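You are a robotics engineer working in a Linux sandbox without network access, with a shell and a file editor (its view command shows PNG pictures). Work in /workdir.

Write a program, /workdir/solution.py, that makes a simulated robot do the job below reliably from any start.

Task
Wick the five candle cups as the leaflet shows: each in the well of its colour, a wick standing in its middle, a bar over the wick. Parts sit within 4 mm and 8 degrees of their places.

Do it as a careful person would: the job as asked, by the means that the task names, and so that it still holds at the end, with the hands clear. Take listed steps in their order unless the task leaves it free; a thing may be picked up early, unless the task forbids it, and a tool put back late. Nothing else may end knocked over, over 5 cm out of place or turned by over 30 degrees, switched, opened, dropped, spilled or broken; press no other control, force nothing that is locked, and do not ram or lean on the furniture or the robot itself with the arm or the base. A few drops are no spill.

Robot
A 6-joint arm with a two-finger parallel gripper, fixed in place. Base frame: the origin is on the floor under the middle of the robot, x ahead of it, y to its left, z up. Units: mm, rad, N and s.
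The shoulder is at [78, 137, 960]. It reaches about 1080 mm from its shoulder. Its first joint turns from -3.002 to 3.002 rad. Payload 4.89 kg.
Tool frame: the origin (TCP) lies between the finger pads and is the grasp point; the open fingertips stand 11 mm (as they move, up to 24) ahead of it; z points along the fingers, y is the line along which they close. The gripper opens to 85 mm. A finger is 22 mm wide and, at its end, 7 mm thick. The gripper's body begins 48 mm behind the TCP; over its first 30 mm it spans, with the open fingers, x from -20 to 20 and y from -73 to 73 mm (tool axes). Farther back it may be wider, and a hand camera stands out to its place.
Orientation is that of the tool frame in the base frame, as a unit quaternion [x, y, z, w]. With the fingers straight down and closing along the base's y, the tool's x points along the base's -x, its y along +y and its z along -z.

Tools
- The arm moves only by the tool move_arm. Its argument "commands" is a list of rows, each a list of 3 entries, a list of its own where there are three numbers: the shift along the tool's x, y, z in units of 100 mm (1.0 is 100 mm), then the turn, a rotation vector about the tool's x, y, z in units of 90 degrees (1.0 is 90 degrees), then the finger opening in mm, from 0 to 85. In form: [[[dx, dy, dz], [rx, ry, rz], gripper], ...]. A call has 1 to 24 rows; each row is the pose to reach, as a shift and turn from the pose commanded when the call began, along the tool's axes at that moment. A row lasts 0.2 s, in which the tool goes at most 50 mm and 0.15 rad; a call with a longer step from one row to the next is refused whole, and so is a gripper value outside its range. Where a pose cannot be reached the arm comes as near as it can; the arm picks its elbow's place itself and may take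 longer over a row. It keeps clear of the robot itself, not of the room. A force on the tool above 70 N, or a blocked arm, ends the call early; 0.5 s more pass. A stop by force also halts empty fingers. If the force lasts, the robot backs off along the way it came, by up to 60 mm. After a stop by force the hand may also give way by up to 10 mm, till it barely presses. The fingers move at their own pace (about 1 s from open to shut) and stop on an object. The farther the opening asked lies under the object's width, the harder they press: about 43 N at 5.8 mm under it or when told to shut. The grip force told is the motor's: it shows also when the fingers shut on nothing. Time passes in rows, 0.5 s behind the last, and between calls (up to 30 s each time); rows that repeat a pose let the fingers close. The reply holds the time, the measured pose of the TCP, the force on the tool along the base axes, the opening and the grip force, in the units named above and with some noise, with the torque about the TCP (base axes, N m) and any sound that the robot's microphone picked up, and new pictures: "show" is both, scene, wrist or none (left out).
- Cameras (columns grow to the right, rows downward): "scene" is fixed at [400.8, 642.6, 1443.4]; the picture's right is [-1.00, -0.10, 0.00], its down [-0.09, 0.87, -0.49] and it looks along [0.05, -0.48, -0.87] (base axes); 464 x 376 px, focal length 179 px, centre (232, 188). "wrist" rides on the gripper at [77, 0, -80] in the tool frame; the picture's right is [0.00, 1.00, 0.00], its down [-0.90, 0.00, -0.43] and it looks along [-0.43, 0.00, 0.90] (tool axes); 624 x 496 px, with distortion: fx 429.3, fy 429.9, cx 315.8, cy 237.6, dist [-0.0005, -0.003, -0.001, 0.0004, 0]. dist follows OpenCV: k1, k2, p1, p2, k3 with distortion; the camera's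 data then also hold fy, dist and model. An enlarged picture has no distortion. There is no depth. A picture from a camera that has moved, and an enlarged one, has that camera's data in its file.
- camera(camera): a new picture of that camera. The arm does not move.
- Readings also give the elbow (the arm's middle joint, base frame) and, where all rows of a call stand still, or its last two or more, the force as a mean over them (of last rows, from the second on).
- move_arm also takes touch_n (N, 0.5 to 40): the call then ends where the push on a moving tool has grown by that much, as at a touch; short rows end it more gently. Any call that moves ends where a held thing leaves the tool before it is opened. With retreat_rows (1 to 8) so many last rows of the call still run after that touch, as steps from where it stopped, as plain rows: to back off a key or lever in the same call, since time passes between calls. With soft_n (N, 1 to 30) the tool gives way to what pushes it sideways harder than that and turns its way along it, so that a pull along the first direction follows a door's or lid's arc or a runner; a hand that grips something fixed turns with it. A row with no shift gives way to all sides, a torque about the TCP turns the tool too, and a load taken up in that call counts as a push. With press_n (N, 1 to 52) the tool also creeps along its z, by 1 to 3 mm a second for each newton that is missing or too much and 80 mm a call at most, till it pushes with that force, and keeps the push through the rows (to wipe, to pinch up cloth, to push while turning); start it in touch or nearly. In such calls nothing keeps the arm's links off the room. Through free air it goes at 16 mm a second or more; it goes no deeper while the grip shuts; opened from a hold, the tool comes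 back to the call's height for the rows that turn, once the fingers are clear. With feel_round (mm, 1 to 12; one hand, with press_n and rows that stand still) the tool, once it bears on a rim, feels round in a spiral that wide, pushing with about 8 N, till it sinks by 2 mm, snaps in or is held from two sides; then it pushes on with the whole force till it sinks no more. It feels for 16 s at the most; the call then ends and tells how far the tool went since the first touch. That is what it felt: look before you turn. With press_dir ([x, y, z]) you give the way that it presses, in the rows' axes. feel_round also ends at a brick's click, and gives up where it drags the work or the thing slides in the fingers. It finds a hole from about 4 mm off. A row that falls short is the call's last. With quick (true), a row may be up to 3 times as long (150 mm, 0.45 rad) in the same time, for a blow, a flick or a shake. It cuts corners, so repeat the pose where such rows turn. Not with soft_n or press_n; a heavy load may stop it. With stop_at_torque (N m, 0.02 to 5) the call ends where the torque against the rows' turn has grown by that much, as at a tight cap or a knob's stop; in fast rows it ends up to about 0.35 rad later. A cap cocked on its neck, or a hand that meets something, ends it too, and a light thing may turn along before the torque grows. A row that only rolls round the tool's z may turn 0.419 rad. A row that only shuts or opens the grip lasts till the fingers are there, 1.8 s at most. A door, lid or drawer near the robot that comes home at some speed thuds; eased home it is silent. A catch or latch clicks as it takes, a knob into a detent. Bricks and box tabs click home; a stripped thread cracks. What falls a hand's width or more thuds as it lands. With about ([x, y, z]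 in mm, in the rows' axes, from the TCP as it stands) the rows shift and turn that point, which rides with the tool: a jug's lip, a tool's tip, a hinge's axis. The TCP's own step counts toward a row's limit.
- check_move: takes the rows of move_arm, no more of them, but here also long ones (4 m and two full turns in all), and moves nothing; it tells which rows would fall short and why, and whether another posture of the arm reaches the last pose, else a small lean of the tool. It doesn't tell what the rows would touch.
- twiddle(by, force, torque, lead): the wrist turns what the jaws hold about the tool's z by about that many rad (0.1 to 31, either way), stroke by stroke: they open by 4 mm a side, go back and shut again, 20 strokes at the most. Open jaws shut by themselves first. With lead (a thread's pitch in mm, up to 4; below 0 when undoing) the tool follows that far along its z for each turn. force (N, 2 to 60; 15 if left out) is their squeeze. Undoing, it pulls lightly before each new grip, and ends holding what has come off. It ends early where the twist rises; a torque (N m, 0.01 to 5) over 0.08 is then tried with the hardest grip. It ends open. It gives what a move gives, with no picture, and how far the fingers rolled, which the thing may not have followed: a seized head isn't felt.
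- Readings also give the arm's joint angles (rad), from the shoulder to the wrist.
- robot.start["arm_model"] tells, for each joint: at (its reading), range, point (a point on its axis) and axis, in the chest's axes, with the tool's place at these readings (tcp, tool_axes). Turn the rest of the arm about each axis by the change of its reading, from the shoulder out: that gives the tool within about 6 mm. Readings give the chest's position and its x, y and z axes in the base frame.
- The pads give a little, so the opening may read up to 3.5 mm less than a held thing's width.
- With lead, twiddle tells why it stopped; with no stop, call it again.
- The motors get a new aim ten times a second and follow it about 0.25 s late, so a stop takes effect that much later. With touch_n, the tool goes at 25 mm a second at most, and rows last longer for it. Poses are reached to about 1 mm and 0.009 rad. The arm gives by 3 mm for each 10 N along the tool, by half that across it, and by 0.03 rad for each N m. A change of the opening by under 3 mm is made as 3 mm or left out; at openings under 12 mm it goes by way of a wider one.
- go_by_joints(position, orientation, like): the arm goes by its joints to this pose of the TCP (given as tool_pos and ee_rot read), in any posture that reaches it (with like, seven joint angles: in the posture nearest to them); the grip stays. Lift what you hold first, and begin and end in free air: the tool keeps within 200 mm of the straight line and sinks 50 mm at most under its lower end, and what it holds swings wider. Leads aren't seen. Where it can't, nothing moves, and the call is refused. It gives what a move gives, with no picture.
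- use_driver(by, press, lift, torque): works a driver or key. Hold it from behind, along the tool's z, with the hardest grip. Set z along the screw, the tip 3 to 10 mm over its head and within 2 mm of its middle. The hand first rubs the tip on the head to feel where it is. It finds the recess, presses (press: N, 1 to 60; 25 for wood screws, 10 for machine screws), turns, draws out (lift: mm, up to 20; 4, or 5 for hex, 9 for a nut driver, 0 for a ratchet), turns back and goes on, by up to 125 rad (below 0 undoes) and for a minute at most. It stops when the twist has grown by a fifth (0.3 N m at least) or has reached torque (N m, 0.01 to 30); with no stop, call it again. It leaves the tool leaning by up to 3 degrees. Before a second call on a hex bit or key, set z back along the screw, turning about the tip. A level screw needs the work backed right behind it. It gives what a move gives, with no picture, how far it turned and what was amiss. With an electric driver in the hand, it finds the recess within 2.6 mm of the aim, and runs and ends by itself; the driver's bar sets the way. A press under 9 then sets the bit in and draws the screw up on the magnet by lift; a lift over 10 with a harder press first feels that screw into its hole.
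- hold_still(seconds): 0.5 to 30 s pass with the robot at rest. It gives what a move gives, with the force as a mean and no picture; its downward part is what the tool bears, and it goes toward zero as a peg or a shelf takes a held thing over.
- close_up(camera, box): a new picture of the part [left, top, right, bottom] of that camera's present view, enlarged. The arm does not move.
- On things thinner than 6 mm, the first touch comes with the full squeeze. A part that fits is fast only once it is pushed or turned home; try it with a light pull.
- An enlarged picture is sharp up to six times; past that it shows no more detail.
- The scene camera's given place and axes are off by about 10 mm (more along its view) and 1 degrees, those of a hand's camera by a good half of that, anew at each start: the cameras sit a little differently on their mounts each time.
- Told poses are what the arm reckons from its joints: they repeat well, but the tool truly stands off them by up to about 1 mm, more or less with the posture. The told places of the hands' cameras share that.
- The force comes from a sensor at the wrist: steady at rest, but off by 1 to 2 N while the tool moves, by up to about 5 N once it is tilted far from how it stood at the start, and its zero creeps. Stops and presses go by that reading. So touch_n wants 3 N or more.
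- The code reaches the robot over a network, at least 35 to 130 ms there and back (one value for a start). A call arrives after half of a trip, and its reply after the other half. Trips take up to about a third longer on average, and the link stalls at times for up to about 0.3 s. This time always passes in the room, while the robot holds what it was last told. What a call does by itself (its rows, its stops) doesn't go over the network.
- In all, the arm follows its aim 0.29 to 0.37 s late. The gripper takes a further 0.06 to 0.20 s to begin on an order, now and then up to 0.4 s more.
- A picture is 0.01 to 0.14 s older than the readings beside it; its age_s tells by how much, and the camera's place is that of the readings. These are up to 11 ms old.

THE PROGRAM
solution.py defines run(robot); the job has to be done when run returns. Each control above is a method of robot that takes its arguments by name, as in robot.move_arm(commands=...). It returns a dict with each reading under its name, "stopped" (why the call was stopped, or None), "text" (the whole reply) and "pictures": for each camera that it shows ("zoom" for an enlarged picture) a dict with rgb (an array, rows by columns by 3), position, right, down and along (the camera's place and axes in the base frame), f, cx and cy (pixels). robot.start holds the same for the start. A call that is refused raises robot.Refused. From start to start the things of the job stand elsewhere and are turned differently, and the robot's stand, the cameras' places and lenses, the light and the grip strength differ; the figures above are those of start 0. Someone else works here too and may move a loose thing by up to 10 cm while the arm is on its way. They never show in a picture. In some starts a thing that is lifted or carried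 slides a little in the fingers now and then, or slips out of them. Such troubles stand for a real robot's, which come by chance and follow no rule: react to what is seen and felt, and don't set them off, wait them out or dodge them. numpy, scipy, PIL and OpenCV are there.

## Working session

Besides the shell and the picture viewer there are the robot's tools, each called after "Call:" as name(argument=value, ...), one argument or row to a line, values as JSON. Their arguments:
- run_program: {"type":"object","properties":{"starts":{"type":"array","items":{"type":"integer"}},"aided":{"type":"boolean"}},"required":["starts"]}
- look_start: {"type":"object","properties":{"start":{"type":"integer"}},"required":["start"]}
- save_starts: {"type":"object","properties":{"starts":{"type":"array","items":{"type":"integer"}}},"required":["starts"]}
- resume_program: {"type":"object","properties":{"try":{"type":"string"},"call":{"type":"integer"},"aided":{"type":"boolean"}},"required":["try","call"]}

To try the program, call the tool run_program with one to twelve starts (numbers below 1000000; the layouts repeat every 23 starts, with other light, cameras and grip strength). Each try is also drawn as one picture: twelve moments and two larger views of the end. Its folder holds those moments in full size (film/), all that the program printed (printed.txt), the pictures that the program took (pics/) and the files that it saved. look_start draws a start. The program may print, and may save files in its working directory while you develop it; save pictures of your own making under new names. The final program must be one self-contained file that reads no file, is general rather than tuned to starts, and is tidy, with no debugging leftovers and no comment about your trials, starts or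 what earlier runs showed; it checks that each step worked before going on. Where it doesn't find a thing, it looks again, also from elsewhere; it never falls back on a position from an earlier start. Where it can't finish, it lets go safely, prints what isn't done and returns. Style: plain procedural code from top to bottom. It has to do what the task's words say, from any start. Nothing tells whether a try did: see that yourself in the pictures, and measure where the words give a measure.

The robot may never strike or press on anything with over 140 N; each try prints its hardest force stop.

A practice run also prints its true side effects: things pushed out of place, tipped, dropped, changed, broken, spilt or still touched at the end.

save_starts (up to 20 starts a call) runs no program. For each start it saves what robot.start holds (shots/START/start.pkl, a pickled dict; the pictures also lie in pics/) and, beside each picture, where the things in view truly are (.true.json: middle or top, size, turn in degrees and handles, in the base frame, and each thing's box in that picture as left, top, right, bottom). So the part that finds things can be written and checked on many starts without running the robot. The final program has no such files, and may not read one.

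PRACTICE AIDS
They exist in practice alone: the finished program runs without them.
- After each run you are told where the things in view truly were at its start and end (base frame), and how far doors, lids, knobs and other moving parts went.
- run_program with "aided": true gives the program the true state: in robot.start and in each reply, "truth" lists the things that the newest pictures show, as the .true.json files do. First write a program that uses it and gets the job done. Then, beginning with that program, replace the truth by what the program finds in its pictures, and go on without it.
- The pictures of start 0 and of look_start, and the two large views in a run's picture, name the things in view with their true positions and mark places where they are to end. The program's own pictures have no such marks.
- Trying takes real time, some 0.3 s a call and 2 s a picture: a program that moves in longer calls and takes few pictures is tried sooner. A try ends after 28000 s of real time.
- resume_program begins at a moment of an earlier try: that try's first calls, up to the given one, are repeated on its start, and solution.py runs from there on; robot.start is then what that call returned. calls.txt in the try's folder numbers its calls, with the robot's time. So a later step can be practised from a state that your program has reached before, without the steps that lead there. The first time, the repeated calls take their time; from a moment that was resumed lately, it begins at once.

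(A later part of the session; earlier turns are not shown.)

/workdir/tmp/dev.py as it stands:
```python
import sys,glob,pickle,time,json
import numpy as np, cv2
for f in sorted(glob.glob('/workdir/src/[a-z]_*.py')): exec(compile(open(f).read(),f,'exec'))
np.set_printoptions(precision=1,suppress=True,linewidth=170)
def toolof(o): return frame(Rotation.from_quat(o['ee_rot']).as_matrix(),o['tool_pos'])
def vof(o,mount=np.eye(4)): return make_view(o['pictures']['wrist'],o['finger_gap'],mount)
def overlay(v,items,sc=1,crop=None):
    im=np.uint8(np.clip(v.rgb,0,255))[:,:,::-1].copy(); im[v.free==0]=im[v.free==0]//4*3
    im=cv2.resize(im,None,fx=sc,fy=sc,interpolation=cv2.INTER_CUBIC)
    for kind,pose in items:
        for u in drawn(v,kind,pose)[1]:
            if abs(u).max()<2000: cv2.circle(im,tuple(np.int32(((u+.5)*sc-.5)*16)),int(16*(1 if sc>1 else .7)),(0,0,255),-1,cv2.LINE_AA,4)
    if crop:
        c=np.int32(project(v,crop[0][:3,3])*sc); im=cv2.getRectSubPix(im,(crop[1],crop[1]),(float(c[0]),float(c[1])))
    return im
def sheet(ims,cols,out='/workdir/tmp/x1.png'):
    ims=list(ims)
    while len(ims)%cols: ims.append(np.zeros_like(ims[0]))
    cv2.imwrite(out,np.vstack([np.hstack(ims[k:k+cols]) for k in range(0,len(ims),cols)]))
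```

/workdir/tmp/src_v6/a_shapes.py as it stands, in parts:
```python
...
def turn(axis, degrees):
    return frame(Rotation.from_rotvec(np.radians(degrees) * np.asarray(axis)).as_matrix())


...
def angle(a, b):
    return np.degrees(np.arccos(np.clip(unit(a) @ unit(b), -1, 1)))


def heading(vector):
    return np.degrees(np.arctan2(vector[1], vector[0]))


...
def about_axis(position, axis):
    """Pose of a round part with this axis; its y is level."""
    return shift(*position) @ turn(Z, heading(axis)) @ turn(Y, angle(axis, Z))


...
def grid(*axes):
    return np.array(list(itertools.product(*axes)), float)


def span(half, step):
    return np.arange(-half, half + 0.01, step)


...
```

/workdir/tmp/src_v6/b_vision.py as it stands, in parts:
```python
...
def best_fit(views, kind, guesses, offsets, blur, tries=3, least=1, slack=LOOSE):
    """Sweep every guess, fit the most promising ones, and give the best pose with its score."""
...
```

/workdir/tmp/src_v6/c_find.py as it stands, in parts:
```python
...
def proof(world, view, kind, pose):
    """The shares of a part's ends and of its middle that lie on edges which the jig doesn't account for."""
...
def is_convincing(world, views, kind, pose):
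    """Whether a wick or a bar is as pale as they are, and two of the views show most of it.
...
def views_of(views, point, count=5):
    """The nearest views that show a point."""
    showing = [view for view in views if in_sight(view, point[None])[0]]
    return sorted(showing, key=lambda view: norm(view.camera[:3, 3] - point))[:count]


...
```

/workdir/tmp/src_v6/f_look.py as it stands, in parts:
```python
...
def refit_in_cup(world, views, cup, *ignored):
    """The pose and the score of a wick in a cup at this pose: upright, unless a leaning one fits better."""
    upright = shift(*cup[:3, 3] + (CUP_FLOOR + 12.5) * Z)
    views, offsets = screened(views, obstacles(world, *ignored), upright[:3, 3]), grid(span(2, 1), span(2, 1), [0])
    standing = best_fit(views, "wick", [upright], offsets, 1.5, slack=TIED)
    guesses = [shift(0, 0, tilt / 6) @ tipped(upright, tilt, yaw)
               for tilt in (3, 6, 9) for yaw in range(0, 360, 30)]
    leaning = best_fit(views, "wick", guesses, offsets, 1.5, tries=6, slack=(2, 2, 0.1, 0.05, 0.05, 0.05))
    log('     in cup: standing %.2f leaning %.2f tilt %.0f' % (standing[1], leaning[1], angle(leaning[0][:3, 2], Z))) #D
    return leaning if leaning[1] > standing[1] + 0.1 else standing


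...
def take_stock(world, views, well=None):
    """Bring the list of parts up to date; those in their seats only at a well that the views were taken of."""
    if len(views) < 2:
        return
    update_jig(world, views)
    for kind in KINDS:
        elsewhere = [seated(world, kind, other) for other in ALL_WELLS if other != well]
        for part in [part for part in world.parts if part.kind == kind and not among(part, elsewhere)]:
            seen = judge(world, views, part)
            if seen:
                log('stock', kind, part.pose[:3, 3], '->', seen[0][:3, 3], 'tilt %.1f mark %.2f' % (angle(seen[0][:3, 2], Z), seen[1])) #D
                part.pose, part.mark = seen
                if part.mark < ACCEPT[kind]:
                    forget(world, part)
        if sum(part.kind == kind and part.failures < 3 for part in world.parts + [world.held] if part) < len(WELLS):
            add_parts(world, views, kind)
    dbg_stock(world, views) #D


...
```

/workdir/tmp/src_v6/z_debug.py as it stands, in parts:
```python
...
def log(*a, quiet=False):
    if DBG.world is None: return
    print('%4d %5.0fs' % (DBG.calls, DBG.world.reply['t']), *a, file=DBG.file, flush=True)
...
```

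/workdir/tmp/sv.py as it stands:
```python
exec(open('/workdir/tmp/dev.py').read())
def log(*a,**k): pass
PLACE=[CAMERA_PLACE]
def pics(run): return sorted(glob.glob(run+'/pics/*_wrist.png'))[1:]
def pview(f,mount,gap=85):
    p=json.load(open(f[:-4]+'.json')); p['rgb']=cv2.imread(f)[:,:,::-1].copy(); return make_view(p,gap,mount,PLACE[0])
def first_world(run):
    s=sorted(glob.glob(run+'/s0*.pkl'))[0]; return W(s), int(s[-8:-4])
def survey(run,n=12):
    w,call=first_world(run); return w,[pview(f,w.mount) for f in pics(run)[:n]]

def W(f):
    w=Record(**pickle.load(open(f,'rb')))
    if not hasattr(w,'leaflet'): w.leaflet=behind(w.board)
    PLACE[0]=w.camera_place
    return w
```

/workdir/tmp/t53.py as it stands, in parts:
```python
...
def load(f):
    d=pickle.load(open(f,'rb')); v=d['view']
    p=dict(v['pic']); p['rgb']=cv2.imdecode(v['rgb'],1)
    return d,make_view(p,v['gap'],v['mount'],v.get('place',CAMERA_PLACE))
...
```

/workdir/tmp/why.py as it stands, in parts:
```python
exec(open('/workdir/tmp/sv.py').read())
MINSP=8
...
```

```bash
cd /workdir && ls runs/024_start111 | sed -n '/d013/,/d020/p' | grep jpg | tr '\n' ' '; python - <<'E'
import cv2,numpy as np,glob
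fs=[f for f in sorted(glob.glob('/workdir/runs/024_start111/d01[3-9]*.jpg')) if 'stock' not in f][:12]
ims=[]
for f in fs:
    im=cv2.imread(f); cv2.putText(im,f.split('/')[-1],(5,20),0,0.7,(0,255,255),2); ims.append(im)
while len(ims)%3: ims.append(0*ims[0])
cv2.imwrite('/workdir/tmp/x1.png',np.vstack([np.hstack(ims[k:k+3]) for k in range(0,len(ims),3)]))
E
for r in 024_start30 024_start35 024_start43; do grep -v ' stock \|parts:\|in cup\|   well\|mouth vote' runs/$r/log.txt | grep -A22 'pick wick.*tilt 8' | cut -c1-150 | head -24; echo; done
```

```text
d0131_stock.jpg d0132_pick_wick.jpg d0133_pick_wick.jpg d0138_hold_wick.jpg d0140_hold_wick.jpg d0146_stock.jpg d0148_pick_wick.jpg d0153_hold_wick.jpg d0155_hold_wick.jpg d0161_stock.jpg d0163_pick_wick.jpg d0164_pick_wick.jpg d0172_stock.jpg d0174_pick_wick.jpg d0182_stock.jpg d0183_pick_wick.jpg d0188_hold_wick.jpg d0189_hold_wick.jpg d0195_stock.jpg d0199_stock.jpg d0203_stock.jpg 
```

View /workdir/tmp/x1.png

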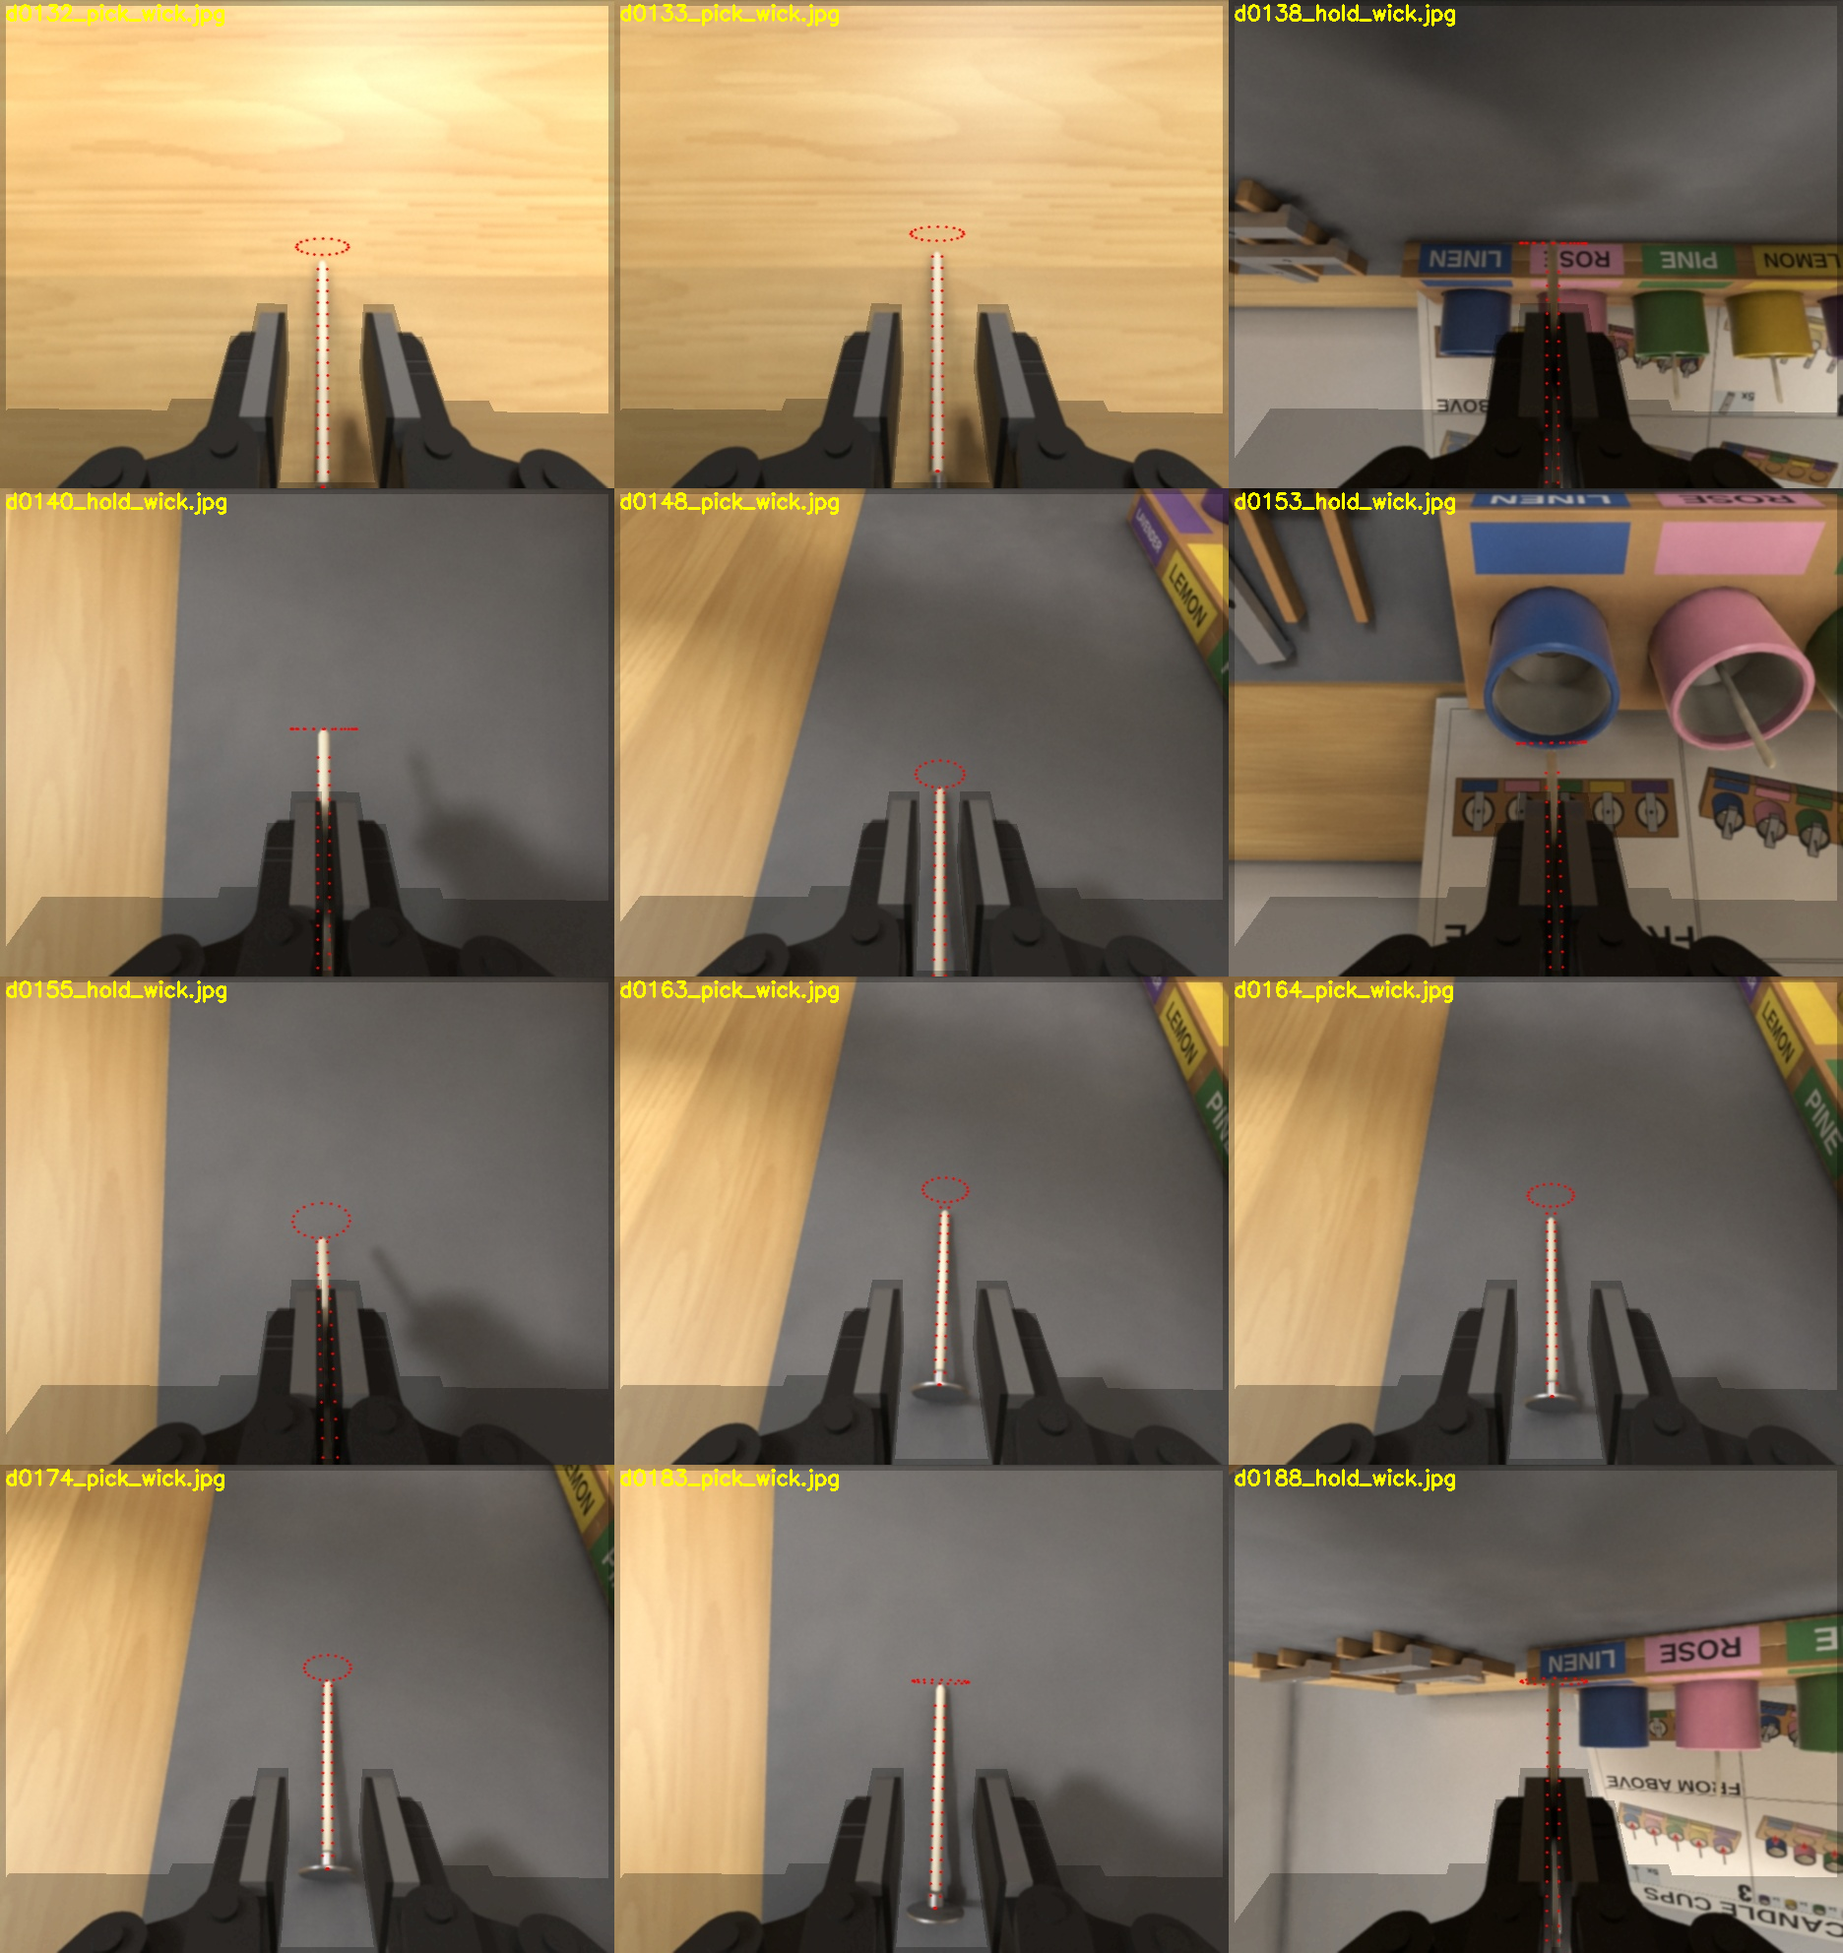

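```bash
cd /workdir && cat > tmp/t60.py <<'E'
exec(open('/workdir/tmp/sv.py').read())
import re
def lying(w): return [p for p in w.parts if p.kind=='wick' and abs(p.pose[2,2])<0.6]
ims=[]
for run in sorted(glob.glob('/workdir/runs/0[12]*_start*')):
    s=int(run.split('start')[1])
    if s%23 not in (7,12,19,20) or not glob.glob(run+'/s0*.pkl') or int(run.split('/')[-1][:3])<int(sys.argv[1]): continue
    try: w,views=survey(run,16)
    except Exception as e: print(run,e); continue
    for p in lying(w):
        near=views_of(views,p.pose[:3,3])
        f=about_axis(p.pose[:3,3],-p.pose[:3,2]*(1,1,-1))
        a=best_fit(near,'wick',[p.pose],grid(span(4,1),span(4,1),[-2,0,2]),1.5,least=2)
        b=best_fit(near,'wick',[f],grid(span(4,1),span(4,1),[-2,0,2]),1.5,least=2)
        print(run[-14:],p.pose[:3,3],'tilt %.0f'%angle(p.pose[:3,2],Z),'mark %.2f'%p.mark,'same %.2f flipped %.2f'%(a[1],b[1]),'tilts %.0f %.0f'%(angle(a[0][:3,2],Z),angle(b[0][:3,2],Z)),len(near),[np.round([proof(w,v,'wick',q[0])[0] for v in near],2).tolist() for q in (a,b)])
        if s==111: ims+=[overlay(v,[('wick',q[0])],3,(p.pose,400)) for q in (a,b) for v in near]
if ims: sheet(ims,len(ims)//2)
E
python tmp/t60.py 15
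```

```text
ns/015_start42 [271.1 395.  747.3] tilt 97 mark 0.61 same 0.61 flipped 0.50 tilts 96 92 5 [[0.32, 0.22, 0.37, 0.25, 0.35], [0.08, 0.13, 0.03, 0.07, 0.09]]
ns/015_start53 [475.5 378.5 745.6] tilt 95 mark 0.76 same 0.76 flipped 0.58 tilts 95 90 5 [[0.41, 0.56, 0.45, 0.5, 0.49], [0.24, 0.25, 0.23, 0.13, 0.0]]
ns/015_start58 [430.9 376.1 745.8] tilt 95 mark 0.76 same 0.76 flipped 0.57 tilts 95 92 5 [[0.31, 0.46, 0.54, 0.57, 0.57], [0.44, 0.2, 0.11, 0.0, 0.17]]
ns/015_start65 [272.2 384.4 746.6] tilt 95 mark 0.74 same 0.74 flipped 0.55 tilts 95 92 5 [[0.33, 0.36, 0.37, 0.47, 0.45], [0.24, 0.09, 0.02, 0.0, 0.11]]
ns/015_start66 [573.7 378.3 746.7] tilt 96 mark 0.76 same 0.76 flipped 0.61 tilts 96 92 4 [[0.33, 0.49, 0.48, 0.61], [0.45, 0.3, 0.25, 0.15]]
ns/017_start42 [271.1 394.6 747.4] tilt 97 mark 0.60 same 0.60 flipped 0.51 tilts 97 92 5 [[0.41, 0.17, 0.35, 0.2, 0.26], [0.28, 0.13, 0.01, 0.09, 0.1]]
ns/017_start66 [573.7 378.3 746.5] tilt 96 mark 0.76 same 0.76 flipped 0.60 tilts 96 91 4 [[0.3, 0.41, 0.53, 0.55], [0.41, 0.31, 0.26, 0.16]]
ns/017_start76 [475.3 377.6 746.5] tilt 95 mark 0.78 same 0.78 flipped 0.59 tilts 95 90 5 [[0.45, 0.6, 0.58, 0.44, 0.46], [0.26, 0.14, 0.15, 0.14, 0.0]]
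ns/017_start81 [429.4 375.3 745.8] tilt 95 mark 0.74 same 0.74 flipped 0.59 tilts 95 92 5 [[0.34, 0.46, 0.53, 0.54, 0.49], [0.49, 0.19, 0.23, 0.0, 0.04]]
ns/017_start88 [273.6 394.5 742.6] tilt 87 mark 0.59 same 0.56 flipped 0.54 tilts 86 90 5 [[0.49, 0.49, 0.56, 0.53, 0.58], [0.31, 0.22, 0.21, 0.0, 0.1]]
ns/017_start89 [572.6 378.2 745.3] tilt 95 mark 0.77 same 0.77 flipped 0.65 tilts 95 92 4 [[0.34, 0.51, 0.54, 0.53], [0.57, 0.38, 0.31, 0.21]]
ns/020_start88 [271.8 384.2 745.6] tilt 95 mark 0.76 same 0.76 flipped 0.55 tilts 96 91 5 [[0.45, 0.39, 0.47, 0.51, 0.58], [0.17, 0.2, 0.19, 0.0, 0.21]]
ns/021_start12 [430.  374.6 746.1] tilt 95 mark 0.77 same 0.77 flipped 0.59 tilts 95 92 5 [[0.24, 0.42, 0.65, 0.49, 0.51], [0.46, 0.26, 0.0, 0.18, 0.22]]
ns/021_start19 [272.1 395.5 747.8] tilt 97 mark 0.63 same 0.63 flipped 0.55 tilts 97 92 5 [[0.45, 0.23, 0.25, 0.39, 0.32], [0.28, 0.17, 0.13, 0.0, 0.09]]
ns/021_start20 [572.8 376.9 746.5] tilt 95 mark 0.81 same 0.79 flipped 0.62 tilts 96 91 5 [[0.35, 0.51, 0.33, 0.61, 0.49], [0.3, 0.26, 0.0, 0.21, 0.22]]
uns/021_start7 [476.5 377.7 745.5] tilt 95 mark 0.77 same 0.77 flipped 0.59 tilts 95 90 5 [[0.47, 0.6, 0.52, 0.59, 0.54], [0.28, 0.23, 0.13, 0.13, 0.0]]
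ns/023_start12 [430.  374.4 746.1] tilt 96 mark 0.76 same 0.76 flipped 0.59 tilts 96 92 5 [[0.25, 0.48, 0.49, 0.49, 0.45], [0.44, 0.25, 0.23, 0.0, 0.17]]
ns/023_start20 [572.9 376.9 746.5] tilt 95 mark 0.80 same 0.80 flipped 0.61 tilts 95 90 4 [[0.35, 0.53, 0.56, 0.5], [0.28, 0.24, 0.18, 0.23]]
ns/024_start30 [476.9 378.8 746.1] tilt 95 mark 0.76 same 0.76 flipped 0.58 tilts 95 90 5 [[0.34, 0.49, 0.39, 0.43, 0.42], [0.21, 0.11, 0.1, 0.08, 0.0]]
ns/024_start35 [429.9 373.9 745.6] tilt 95 mark 0.74 same 0.74 flipped 0.58 tilts 95 92 5 [[0.36, 0.45, 0.51, 0.65, 0.57], [0.48, 0.25, 0.28, 0.0, 0.14]]
ns/024_start43 [572.3 378.3 746.1] tilt 95 mark 0.75 same 0.75 flipped 0.55 tilts 95 91 4 [[0.25, 0.3, 0.44, 0.41], [0.23, 0.17, 0.12, 0.1]]
```

View /workdir/tmp/x1.png

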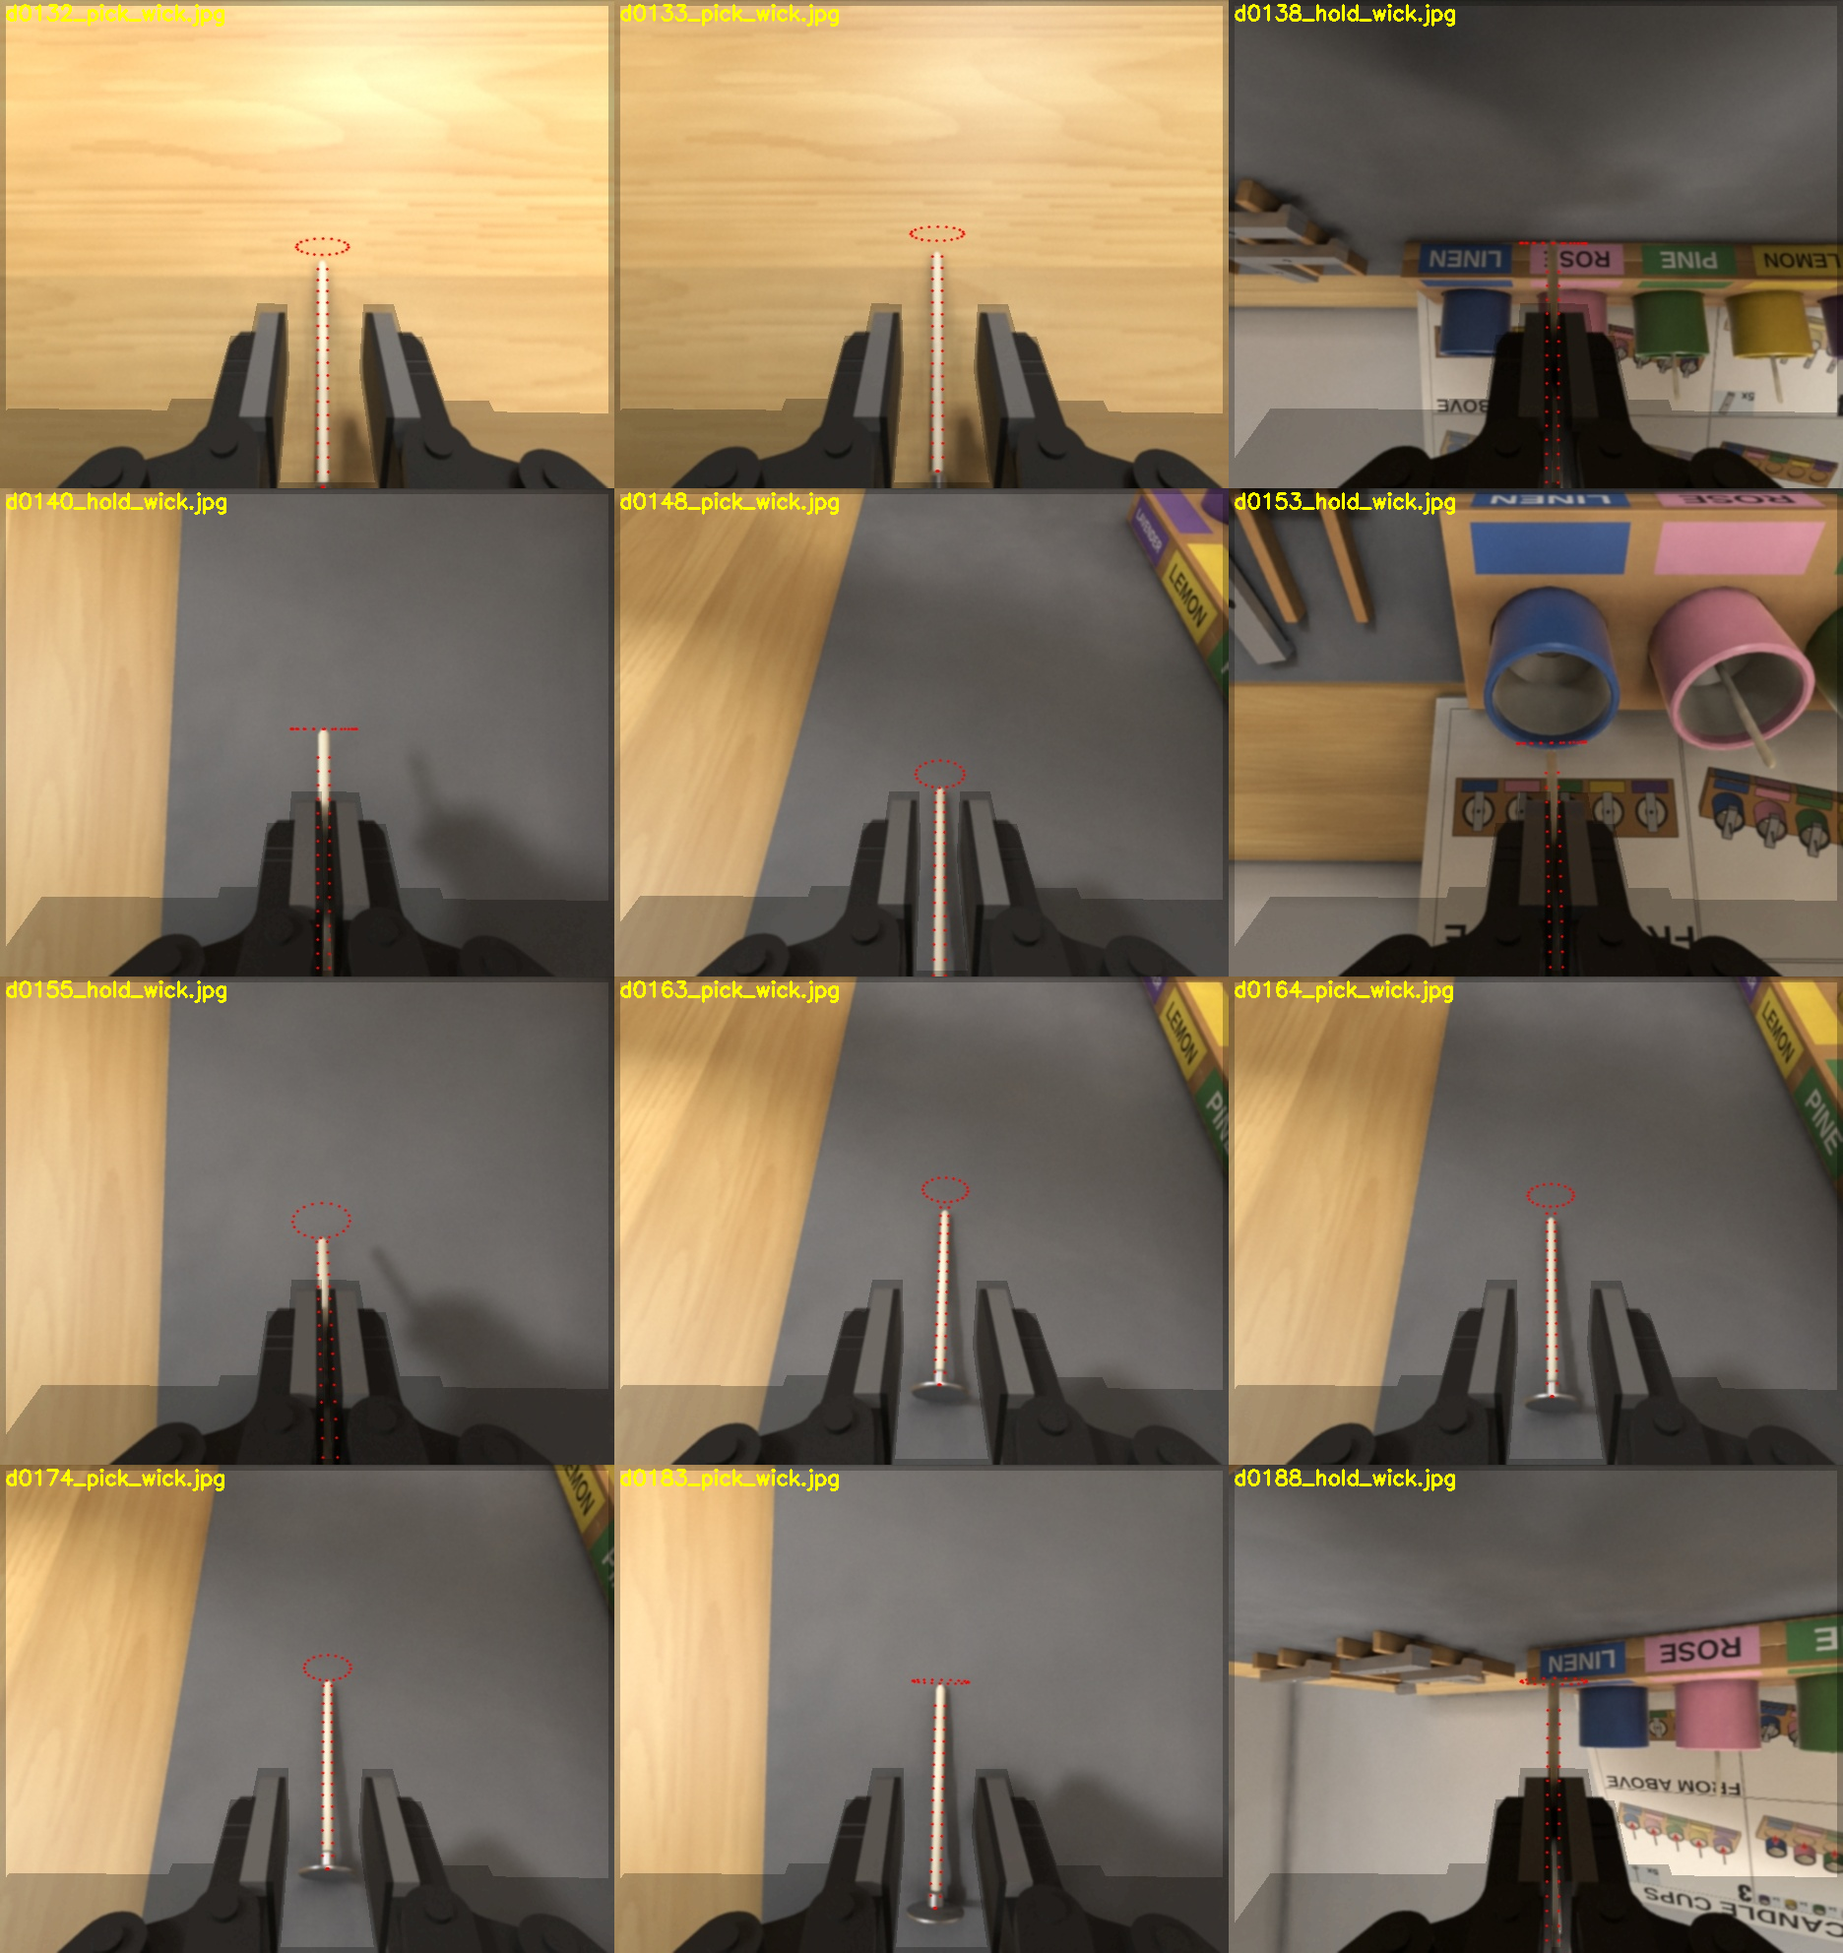

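```bash
cd /workdir && grep 'parts:' runs/024_start111/log.txt | head -6 | sed 's/ [bc][0-9]\?([^)]*)//g' | cut -c1-250; grep -n "SHORT\|LAG\|Leaving" runs/024_start111/log.txt | head -5 | cut -c1-200; ls runs/024_start111/s0*.pkl | head -5; ls runs/024_start111/pics | head -24 | tr '\n' ' '; cat > tmp/t61.py <<'E'
exec(open('/workdir/tmp/sv.py').read())
run='/workdir/runs/024_start111'
w,views=survey(run,16)
pt=np.array([272,384,746.])
near=views_of(views,pt,8)
true=about_axis(pt,np.array([np.cos(np.radians(-92)),np.sin(np.radians(-92)),-0.09]))
ims=[]
for yaw in (88,-92):
    g=about_axis(pt,np.array([np.cos(np.radians(yaw)),np.sin(np.radians(yaw)),-0.1]))
    p,m=best_fit(near[:5],'wick',[g@turn(X,a) for a in range(-30,31,5)],grid(span(6,1),span(6,1),[0]),1.2,least=2)
    print(yaw,p[:3,3],heading(p[:3,2]),angle(p[:3,2],Z),m,[np.round(proof(w,v,'wick',p),2).tolist() for v in near[:5]],is_convincing(w,near[:5],'wick',p))
    ims+=[overlay(v,[('wick',p)],3,(p,400)) for v in near[:5]]
sheet(ims,5)
E
python tmp/t61.py
```

```text
  16    47s parts: w(404,457,789 t0 0.83) w(342,466,789 t0 0.82) w(314,512,789 t0 0.79) w(374,512,789 t0 0.78)
  70   186s parts: w(404,457,789 t0 0.83) w(342,466,789 t0 0.82) w(314,512,789 t0 0.79) w(374,512,789 t0 0.78)
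 131   321s parts: w(-40,692,808 t0 0.79) w(32,693,808 t0 0.78) w(104,692,808 t0 0.82) w(177,695,808 t0 0.83) w(270,374,744 t84 0.63)
 146   370s parts: w(-40,692,808 t0 0.79) w(32,693,808 t0 0.78) w(104,692,808 t0 0.82) w(177,695,808 t0 0.83) w(189,500,755 t88 0.63)
 161   410s parts: w(-40,692,808 t0 0.79) w(32,693,808 t0 0.78) w(104,692,808 t0 0.82) w(177,695,808 t0 0.83) w(192,497,761 t92 0.64)
 172   436s parts: w(-40,692,808 t0 0.79) w(32,693,808 t0 0.78) w(104,692,808 t0 0.82) w(177,695,808 t0 0.83) w(190,498,759 t87 0.63)
159: 190   488s SHORT rm can: row 3 (row 3: the arm would meet the robot's body; short by 18.0 mm and 0.0 rad) [181.1, 477.2, 803.8]
201: 231   609s SHORT rm can: row 4 (row 4: the arm would meet the robot's body; short by 15.0 mm and 0.122 rad) [-77.3, 336.0, 1005.7]
202: 231   611s   LAG 118.5 14.5
321: 329   975s SHORT rm can: row 4 (row 4: the arm would meet the robot's body; short by 13.0 mm and 0.105 rad) [-79.0, 336.8, 1006.3]
322: 329   976s   LAG 117.0 14.5
runs/024_start111/s0016.pkl
runs/024_start111/s0070.pkl
runs/024_start111/s0131.pkl
runs/024_start111/s0146.pkl
runs/024_start111/s0161.pkl
000_scene.json 000_scene.png 000_wrist.json 000_wrist.png 001_wrist.json 001_wrist.png 002_wrist.json 002_wrist.png 004_wrist.json 004_wrist.png 005_wrist.json 005_wrist.png 007_wrist.json 007_wrist.png 008_wrist.json 008_wrist.png 009_wrist.json 009_wrist.png 011_wrist.json 011_wrist.png 012_wrist.json 012_wrist.png 014_wrist.json 014_wrist.png 88 [270.7 379.7 744.8] 89.65205906102715 84.87489534558932 0.5992548944689724 [[0.08, 0.86], [0.16, 0.86], [0.13, 0.87], [0.0, 0.28], [0.18, 0.82]] False
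-92 [270.7 384.9 745.4] -90.33187686039845 95.76844006172273 0.7426413940787907 [[0.36, 0.93], [0.47, 0.93], [0.36, 0.94], [0.51, 0.32], [0.48, 0.88]] True
```

View /workdir/tmp/x1.png

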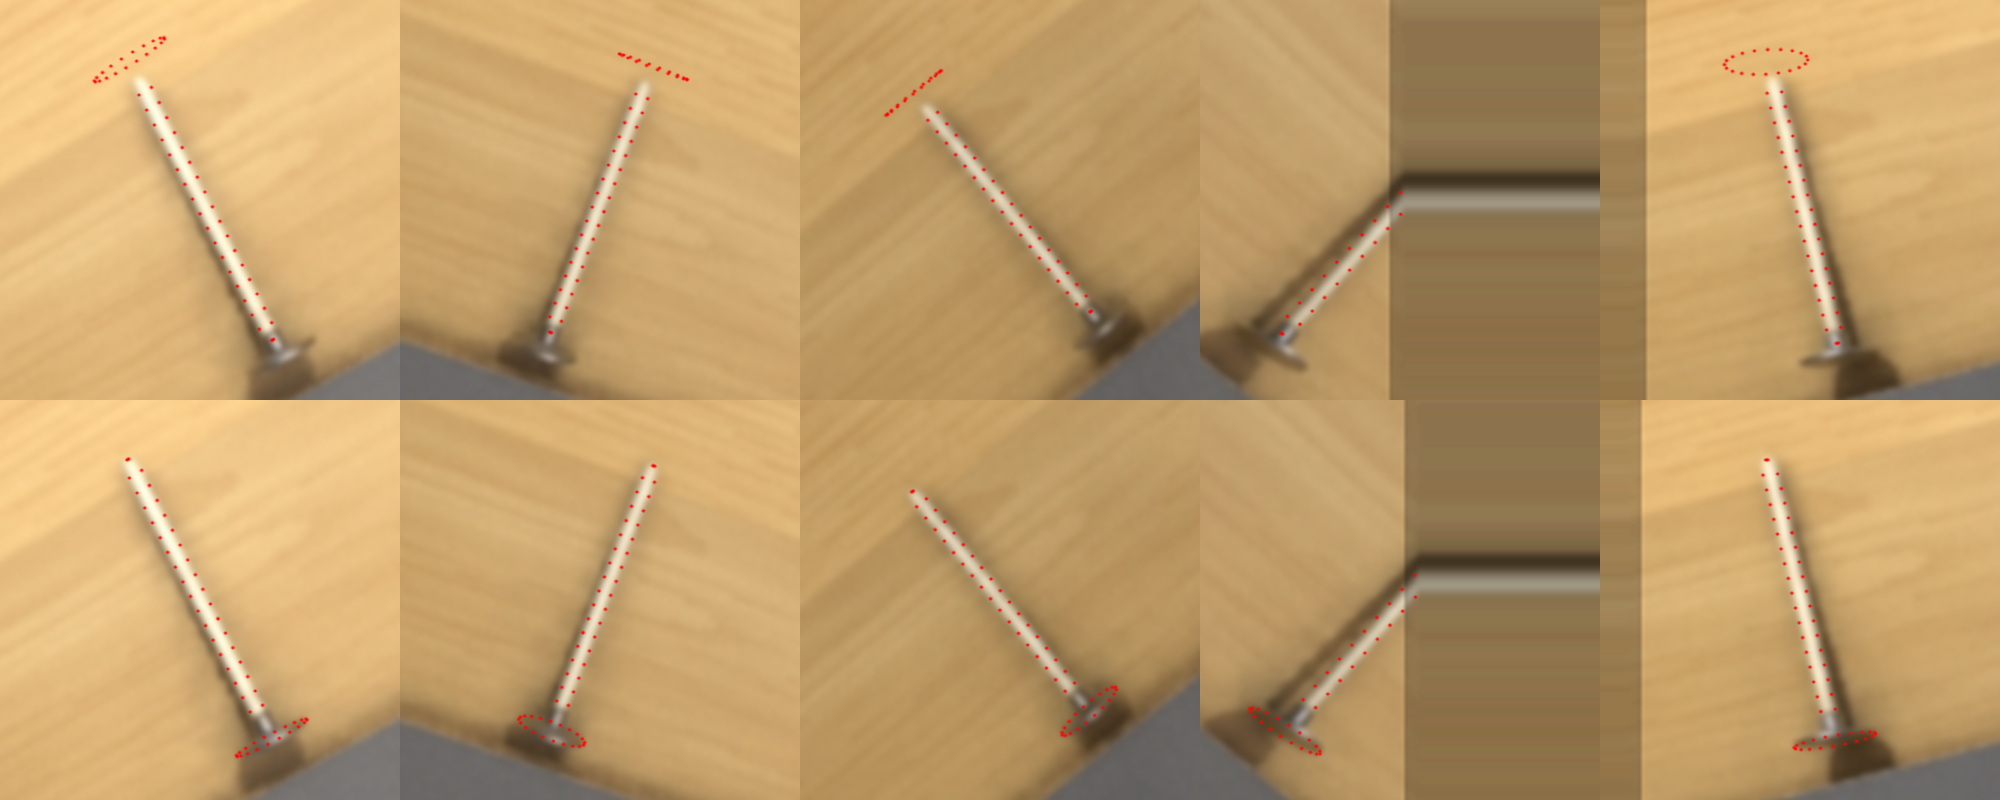

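```bash
cd /workdir && python tmp/why.py runs/024_start111/s0199.pkl wick 6; python tmp/why.py runs/024_start33/s0188.pkl bar 14; python - <<'E'
import cv2,numpy as np,glob
a=cv2.imread(glob.glob('/workdir/runs/024_start33/d0165*.jpg')[0]); b=cv2.imread(glob.glob('/workdir/runs/024_start33/d0188_stock.jpg')[0])
cv2.imwrite('/workdir/tmp/x1.png',np.hstack([a,b[:496,:1248]]))
E
```

```text
wick [178.3 461.5 750.7] axis [0.44, 0.9, 0.0] board [  74.1 -124.4    1.3] shoulder [ 59.9   0.2 960.1] board heading -0.0017873718136747192
[None, None]
-3.0 w 3/21 cost 10 lean 30 dir -116 reach [307. 292.] roll -0.1 ('ground', 0, [-11, 2, 24])
-3.0 w 3/21 cost 10 lean 45 dir -116 reach [238. 228.] roll -0.0 ('ground', 0, [-11, 2, 24])
-3.0 w 3/21 cost 10 lean 55 dir -116 reach [196. 189.] roll -0.0 ('ground', 0, [-11, 2, 24])
-3.0 w 3/21 cost 22 lean 30 dir -116 reach [322. 307.] roll -0.1 ('ground', 0, [-11, 2, 24])
-3.0 w 3/21 cost 22 lean 45 dir -116 reach [253. 242.] roll -0.0 ('ground', 0, [-11, 2, 24])
-3.0 w 3/21 cost 22 lean 55 dir -116 reach [212. 204.] roll -0.0 ('ground', 0, [-11, 2, 24])
bar [688.4 826.  746. ] axis [-0.0, 0.0, -1.0] board [332.2 191.9  -3.3] shoulder [ 59.9   0.1 959.9] board heading -0.08080949873677723
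[None, None]
-2.1 w 66/75 cost 22 lean 45 dir 45 reach [32. 37.] roll -3.1 ('body [356. 917. 860.]', 0, [-20, -70, -71])
-2.1 w 66/75 cost 16 lean 45 dir 45 reach [30. 36.] roll -3.1 ('body [356. 917. 860.]', 0, [-20, -70, -71])
-4.0 w 66/84 cost 16 lean 45 dir 45 reach [32. 37.] roll -3.1 ('body [356. 917. 860.]', 0, [-20, -73, -74])
-4.4 w 66/84 cost 10 lean 45 dir 45 reach [30. 36.] roll -3.1 ('body [356. 917. 860.]', 0, [-20, -73, -74])
-4.4 w 66/75 cost 16 lean 45 dir 45 reach [36. 41.] roll -3.1 ('body [356. 917. 860.]', 0, [-20, -70, -71])
-4.7 w 66/75 cost 10 lean 45 dir 45 reach [34. 40.] roll -3.1 ('body [356. 917. 860.]', 0, [-20, -70, -71])
-6.6 w 66/84 cost 10 lean 45 dir 45 reach [36. 41.] roll -3.1 ('body [356. 917. 860.]', 0, [-20, -73, -63])
-6.7 w 66/84 cost 4 lean 45 dir 45 reach [34. 40.] roll -3.1 ('body [356. 917. 860.]', 0, [-20, -73, -74])
-9.5 w 66/84 cost 16 lean 45 dir 45 reach [39. 46.] roll -3.1 ('body [356. 917. 860.]', 0, [-20, -73, -63])
-10.3 w 66/84 cost 10 lean 45 dir 45 reach [38. 44.] roll -3.1 ('ground', 0, [-11, 49, 11])
-10.9 w 66/75 cost 22 lean 45 dir 45 reach [39. 46.] roll -3.1 ('ground', 0, [-11, 45, 14])
-11.9 w 66/84 cost 16 lean 45 dir 45 reach [32. 37.] roll 0.0 ('body [589. 669. 755.]', 0, [94, 5, -84])
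-11.9 w 66/75 cost 22 lean 45 dir 45 reach [32. 37.] roll 0.0 ('body [589. 669. 755.]', 0, [94, 5, -84])
-12.1 w 66/84 cost 16 lean 45 dir 45 reach [39. 46.] roll 0.0 ('body [589. 669. 755.]', 0, [83, 5, -83])
```

View /workdir/tmp/x1.png

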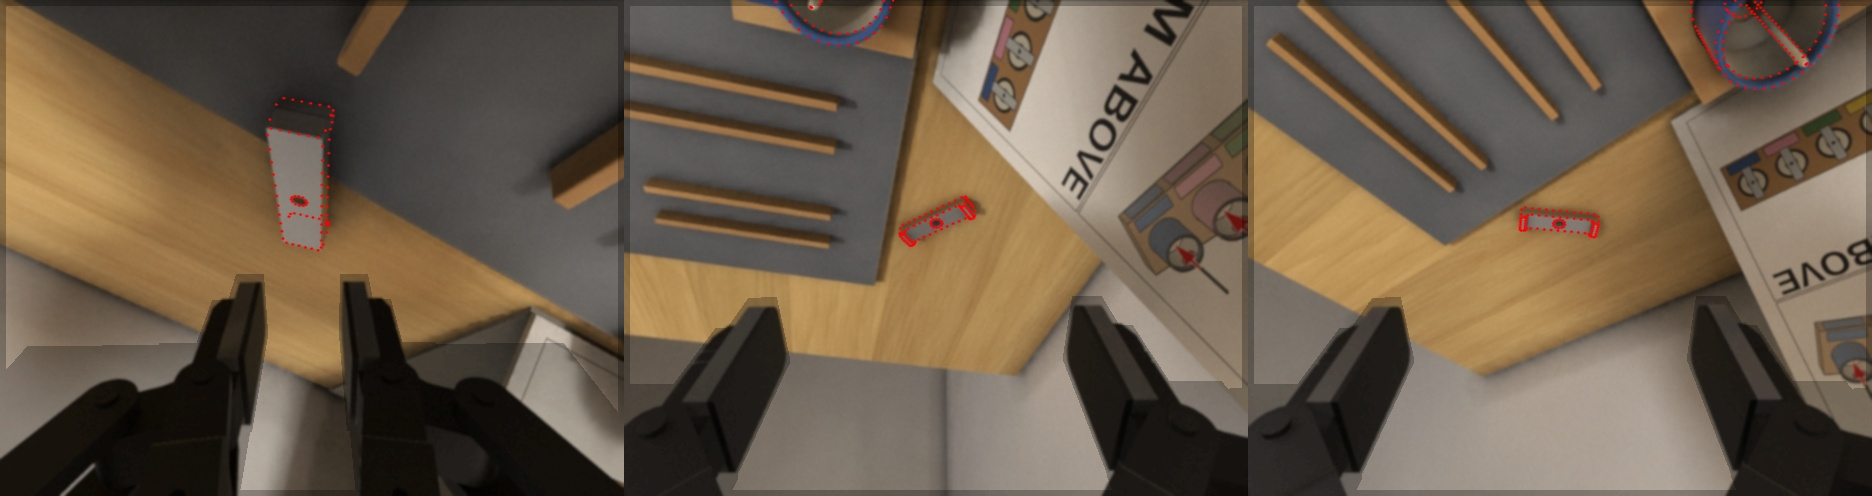

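```bash
cd /workdir && cat > tmp/t62.py <<'E'
import glob,re,collections
rows=[]
for f in sorted(glob.glob('/workdir/runs/0[12]*_start*/log.txt')):
    if int(f.split('/')[-2][:3])<15: continue
    L=[l for l in open(f) if not re.search(' stock |parts:|in cup|   well|mouth vote',l)]
    for i,l in enumerate(L):
        if 'grip missed' in l:
            j=i
            while j>0 and not re.search(r's pick (bar|cup|wick) \[',L[j]): j-=1
            m=re.search(r'pick (\w+) \[(.*?)\] tilt (\d+) -> well (\S+) (\S+) cost (\d+) grip (\d+)/(\d+) lean (\d+)',L[j])
            if not m or m[1]!='bar': continue
            gap=float(re.search(r'gap ([\d.]+)',l)[1]); w=int(m[7])
            nxt=L[i+1][12:100].strip()
            rows.append((f.split('/')[-2],m[2],int(m[3]),int(m[6]),w,int(m[8]),int(m[9]),gap,nxt))
print(len(rows), collections.Counter((r[4],round(r[7])) for r in rows))
for r in rows:
    if abs(r[7]-r[4])>0.8 or (r[0][4:].replace('start','').isdigit() and int(r[0].split('start')[1])%23==10 and r[3]>20): print(*r)
E
python tmp/t62.py; python - <<'E'
import pickle
s=pickle.load(open('/workdir/shots/0/start.pkl','rb')); print(s['arm_model']['range'])
E
```

```text
360 Counter({(16, 16): 229, (66, 66): 112, (8, 8): 8, (16, 18): 5, (16, 17): 4, (66, 68): 1, (66, 60): 1})
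015_start53 645.2 746.1 750.5 8 32 16 25 15 17.2 hold bar mark 0.74 d [ 0.   0.3 -2. ] rot [-1.  -1.1  0.6]
015_start66 797.1 684.2 760.5 8 51 16 25 29 17.7 hold bar mark 0.51 d [-0.4 -3.2  1. ] rot [-5.3  0.7 -0. ]
017_start66 796.5 683.9 761.1 8 50 16 25 29 17.7 hold bar mark 0.53 d [ 0.1  2.  -0.6] rot [-6.9 -0.8  0. ]
017_start89 795.4 683.6 759.6 8 51 16 25 29 17.6 hold bar mark 0.37 d [-0.3 -5.4  0.6] rot [ 0.3  0.2 -0. ]
021_start10 678.7 792.7 750.6 8 53 16 25 31 17.6 hold bar mark 0.60 d [-0.2 -4.  15.3] rot [-0.1 11.8  0.3] vs truth [ 1.  -3.7 15.2]
021_start10 758.4 752.9 754.9 0 28 16 34 35 16.0 hold bar mark 0.55 d [0.1 0.3 0.1] rot [ 0.6  0.4 -0.3] vs truth [0.1 0.  0.5] tilt
021_start10 355.2 549.3 755.1 178 51 66 84 44 65.9 STOP staged in row 5: the held thing left the tool [356.0, 545.6, 893.6] 80.3
021_start10 356.1 543.2 755.4 177 49 66 84 42 65.9 hold bar mark 0.66 d [-0.2  0.1 -0.2] rot [-0.8 -1.   0.4] vs truth [-0.5 -0.7 -0.3]
021_start10 355.1 550.9 757.2 92 33 66 84 32 65.9 hold bar mark 0.69 d [-0.1 -0.8 -0.2] rot [-1.5 -0.2 -0.5] vs truth [ 0.2 -1.1  0.9]
021_start7 506.3 614.3 765.7 84 87 66 84 17 68.3 STOP staged in row 3: the held thing left the tool [486.1, 569.7, 898.5] 79.9
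021_start7 646.1 745.5 750.4 8 34 16 25 15 17.3 hold bar mark 0.71 d [ 0.3 -0.9  1.3] rot [ 6.3  0.9 -0.6] vs truth [ 0.3 -0.5  0.3]
024_start33 679.1 791.9 750.2 8 53 16 25 30 17.7 STOP stopped in row 5: the held thing left the tool; the commanded pose is now the measu
024_start33 758.4 751.6 755.5 0 24 16 34 25 15.9 hold bar mark 0.61 d [-0.1  1.5 -1. ] rot [0.2 0.7 0.3]
024_start43 441.  736.5 771.1 64 63 66 84 5 59.6 TROUBLE [437.3 737.6 795.7] the fingers didn't close on a bar
[[-2.96706, 2.96706], [-1.65806, 1.95477], [0.0, 0.0], [0.03491, 2.86234], [-1.15192, 4.76475], [-2.96706, 2.96706], [-3.05433, 3.05433]]
```

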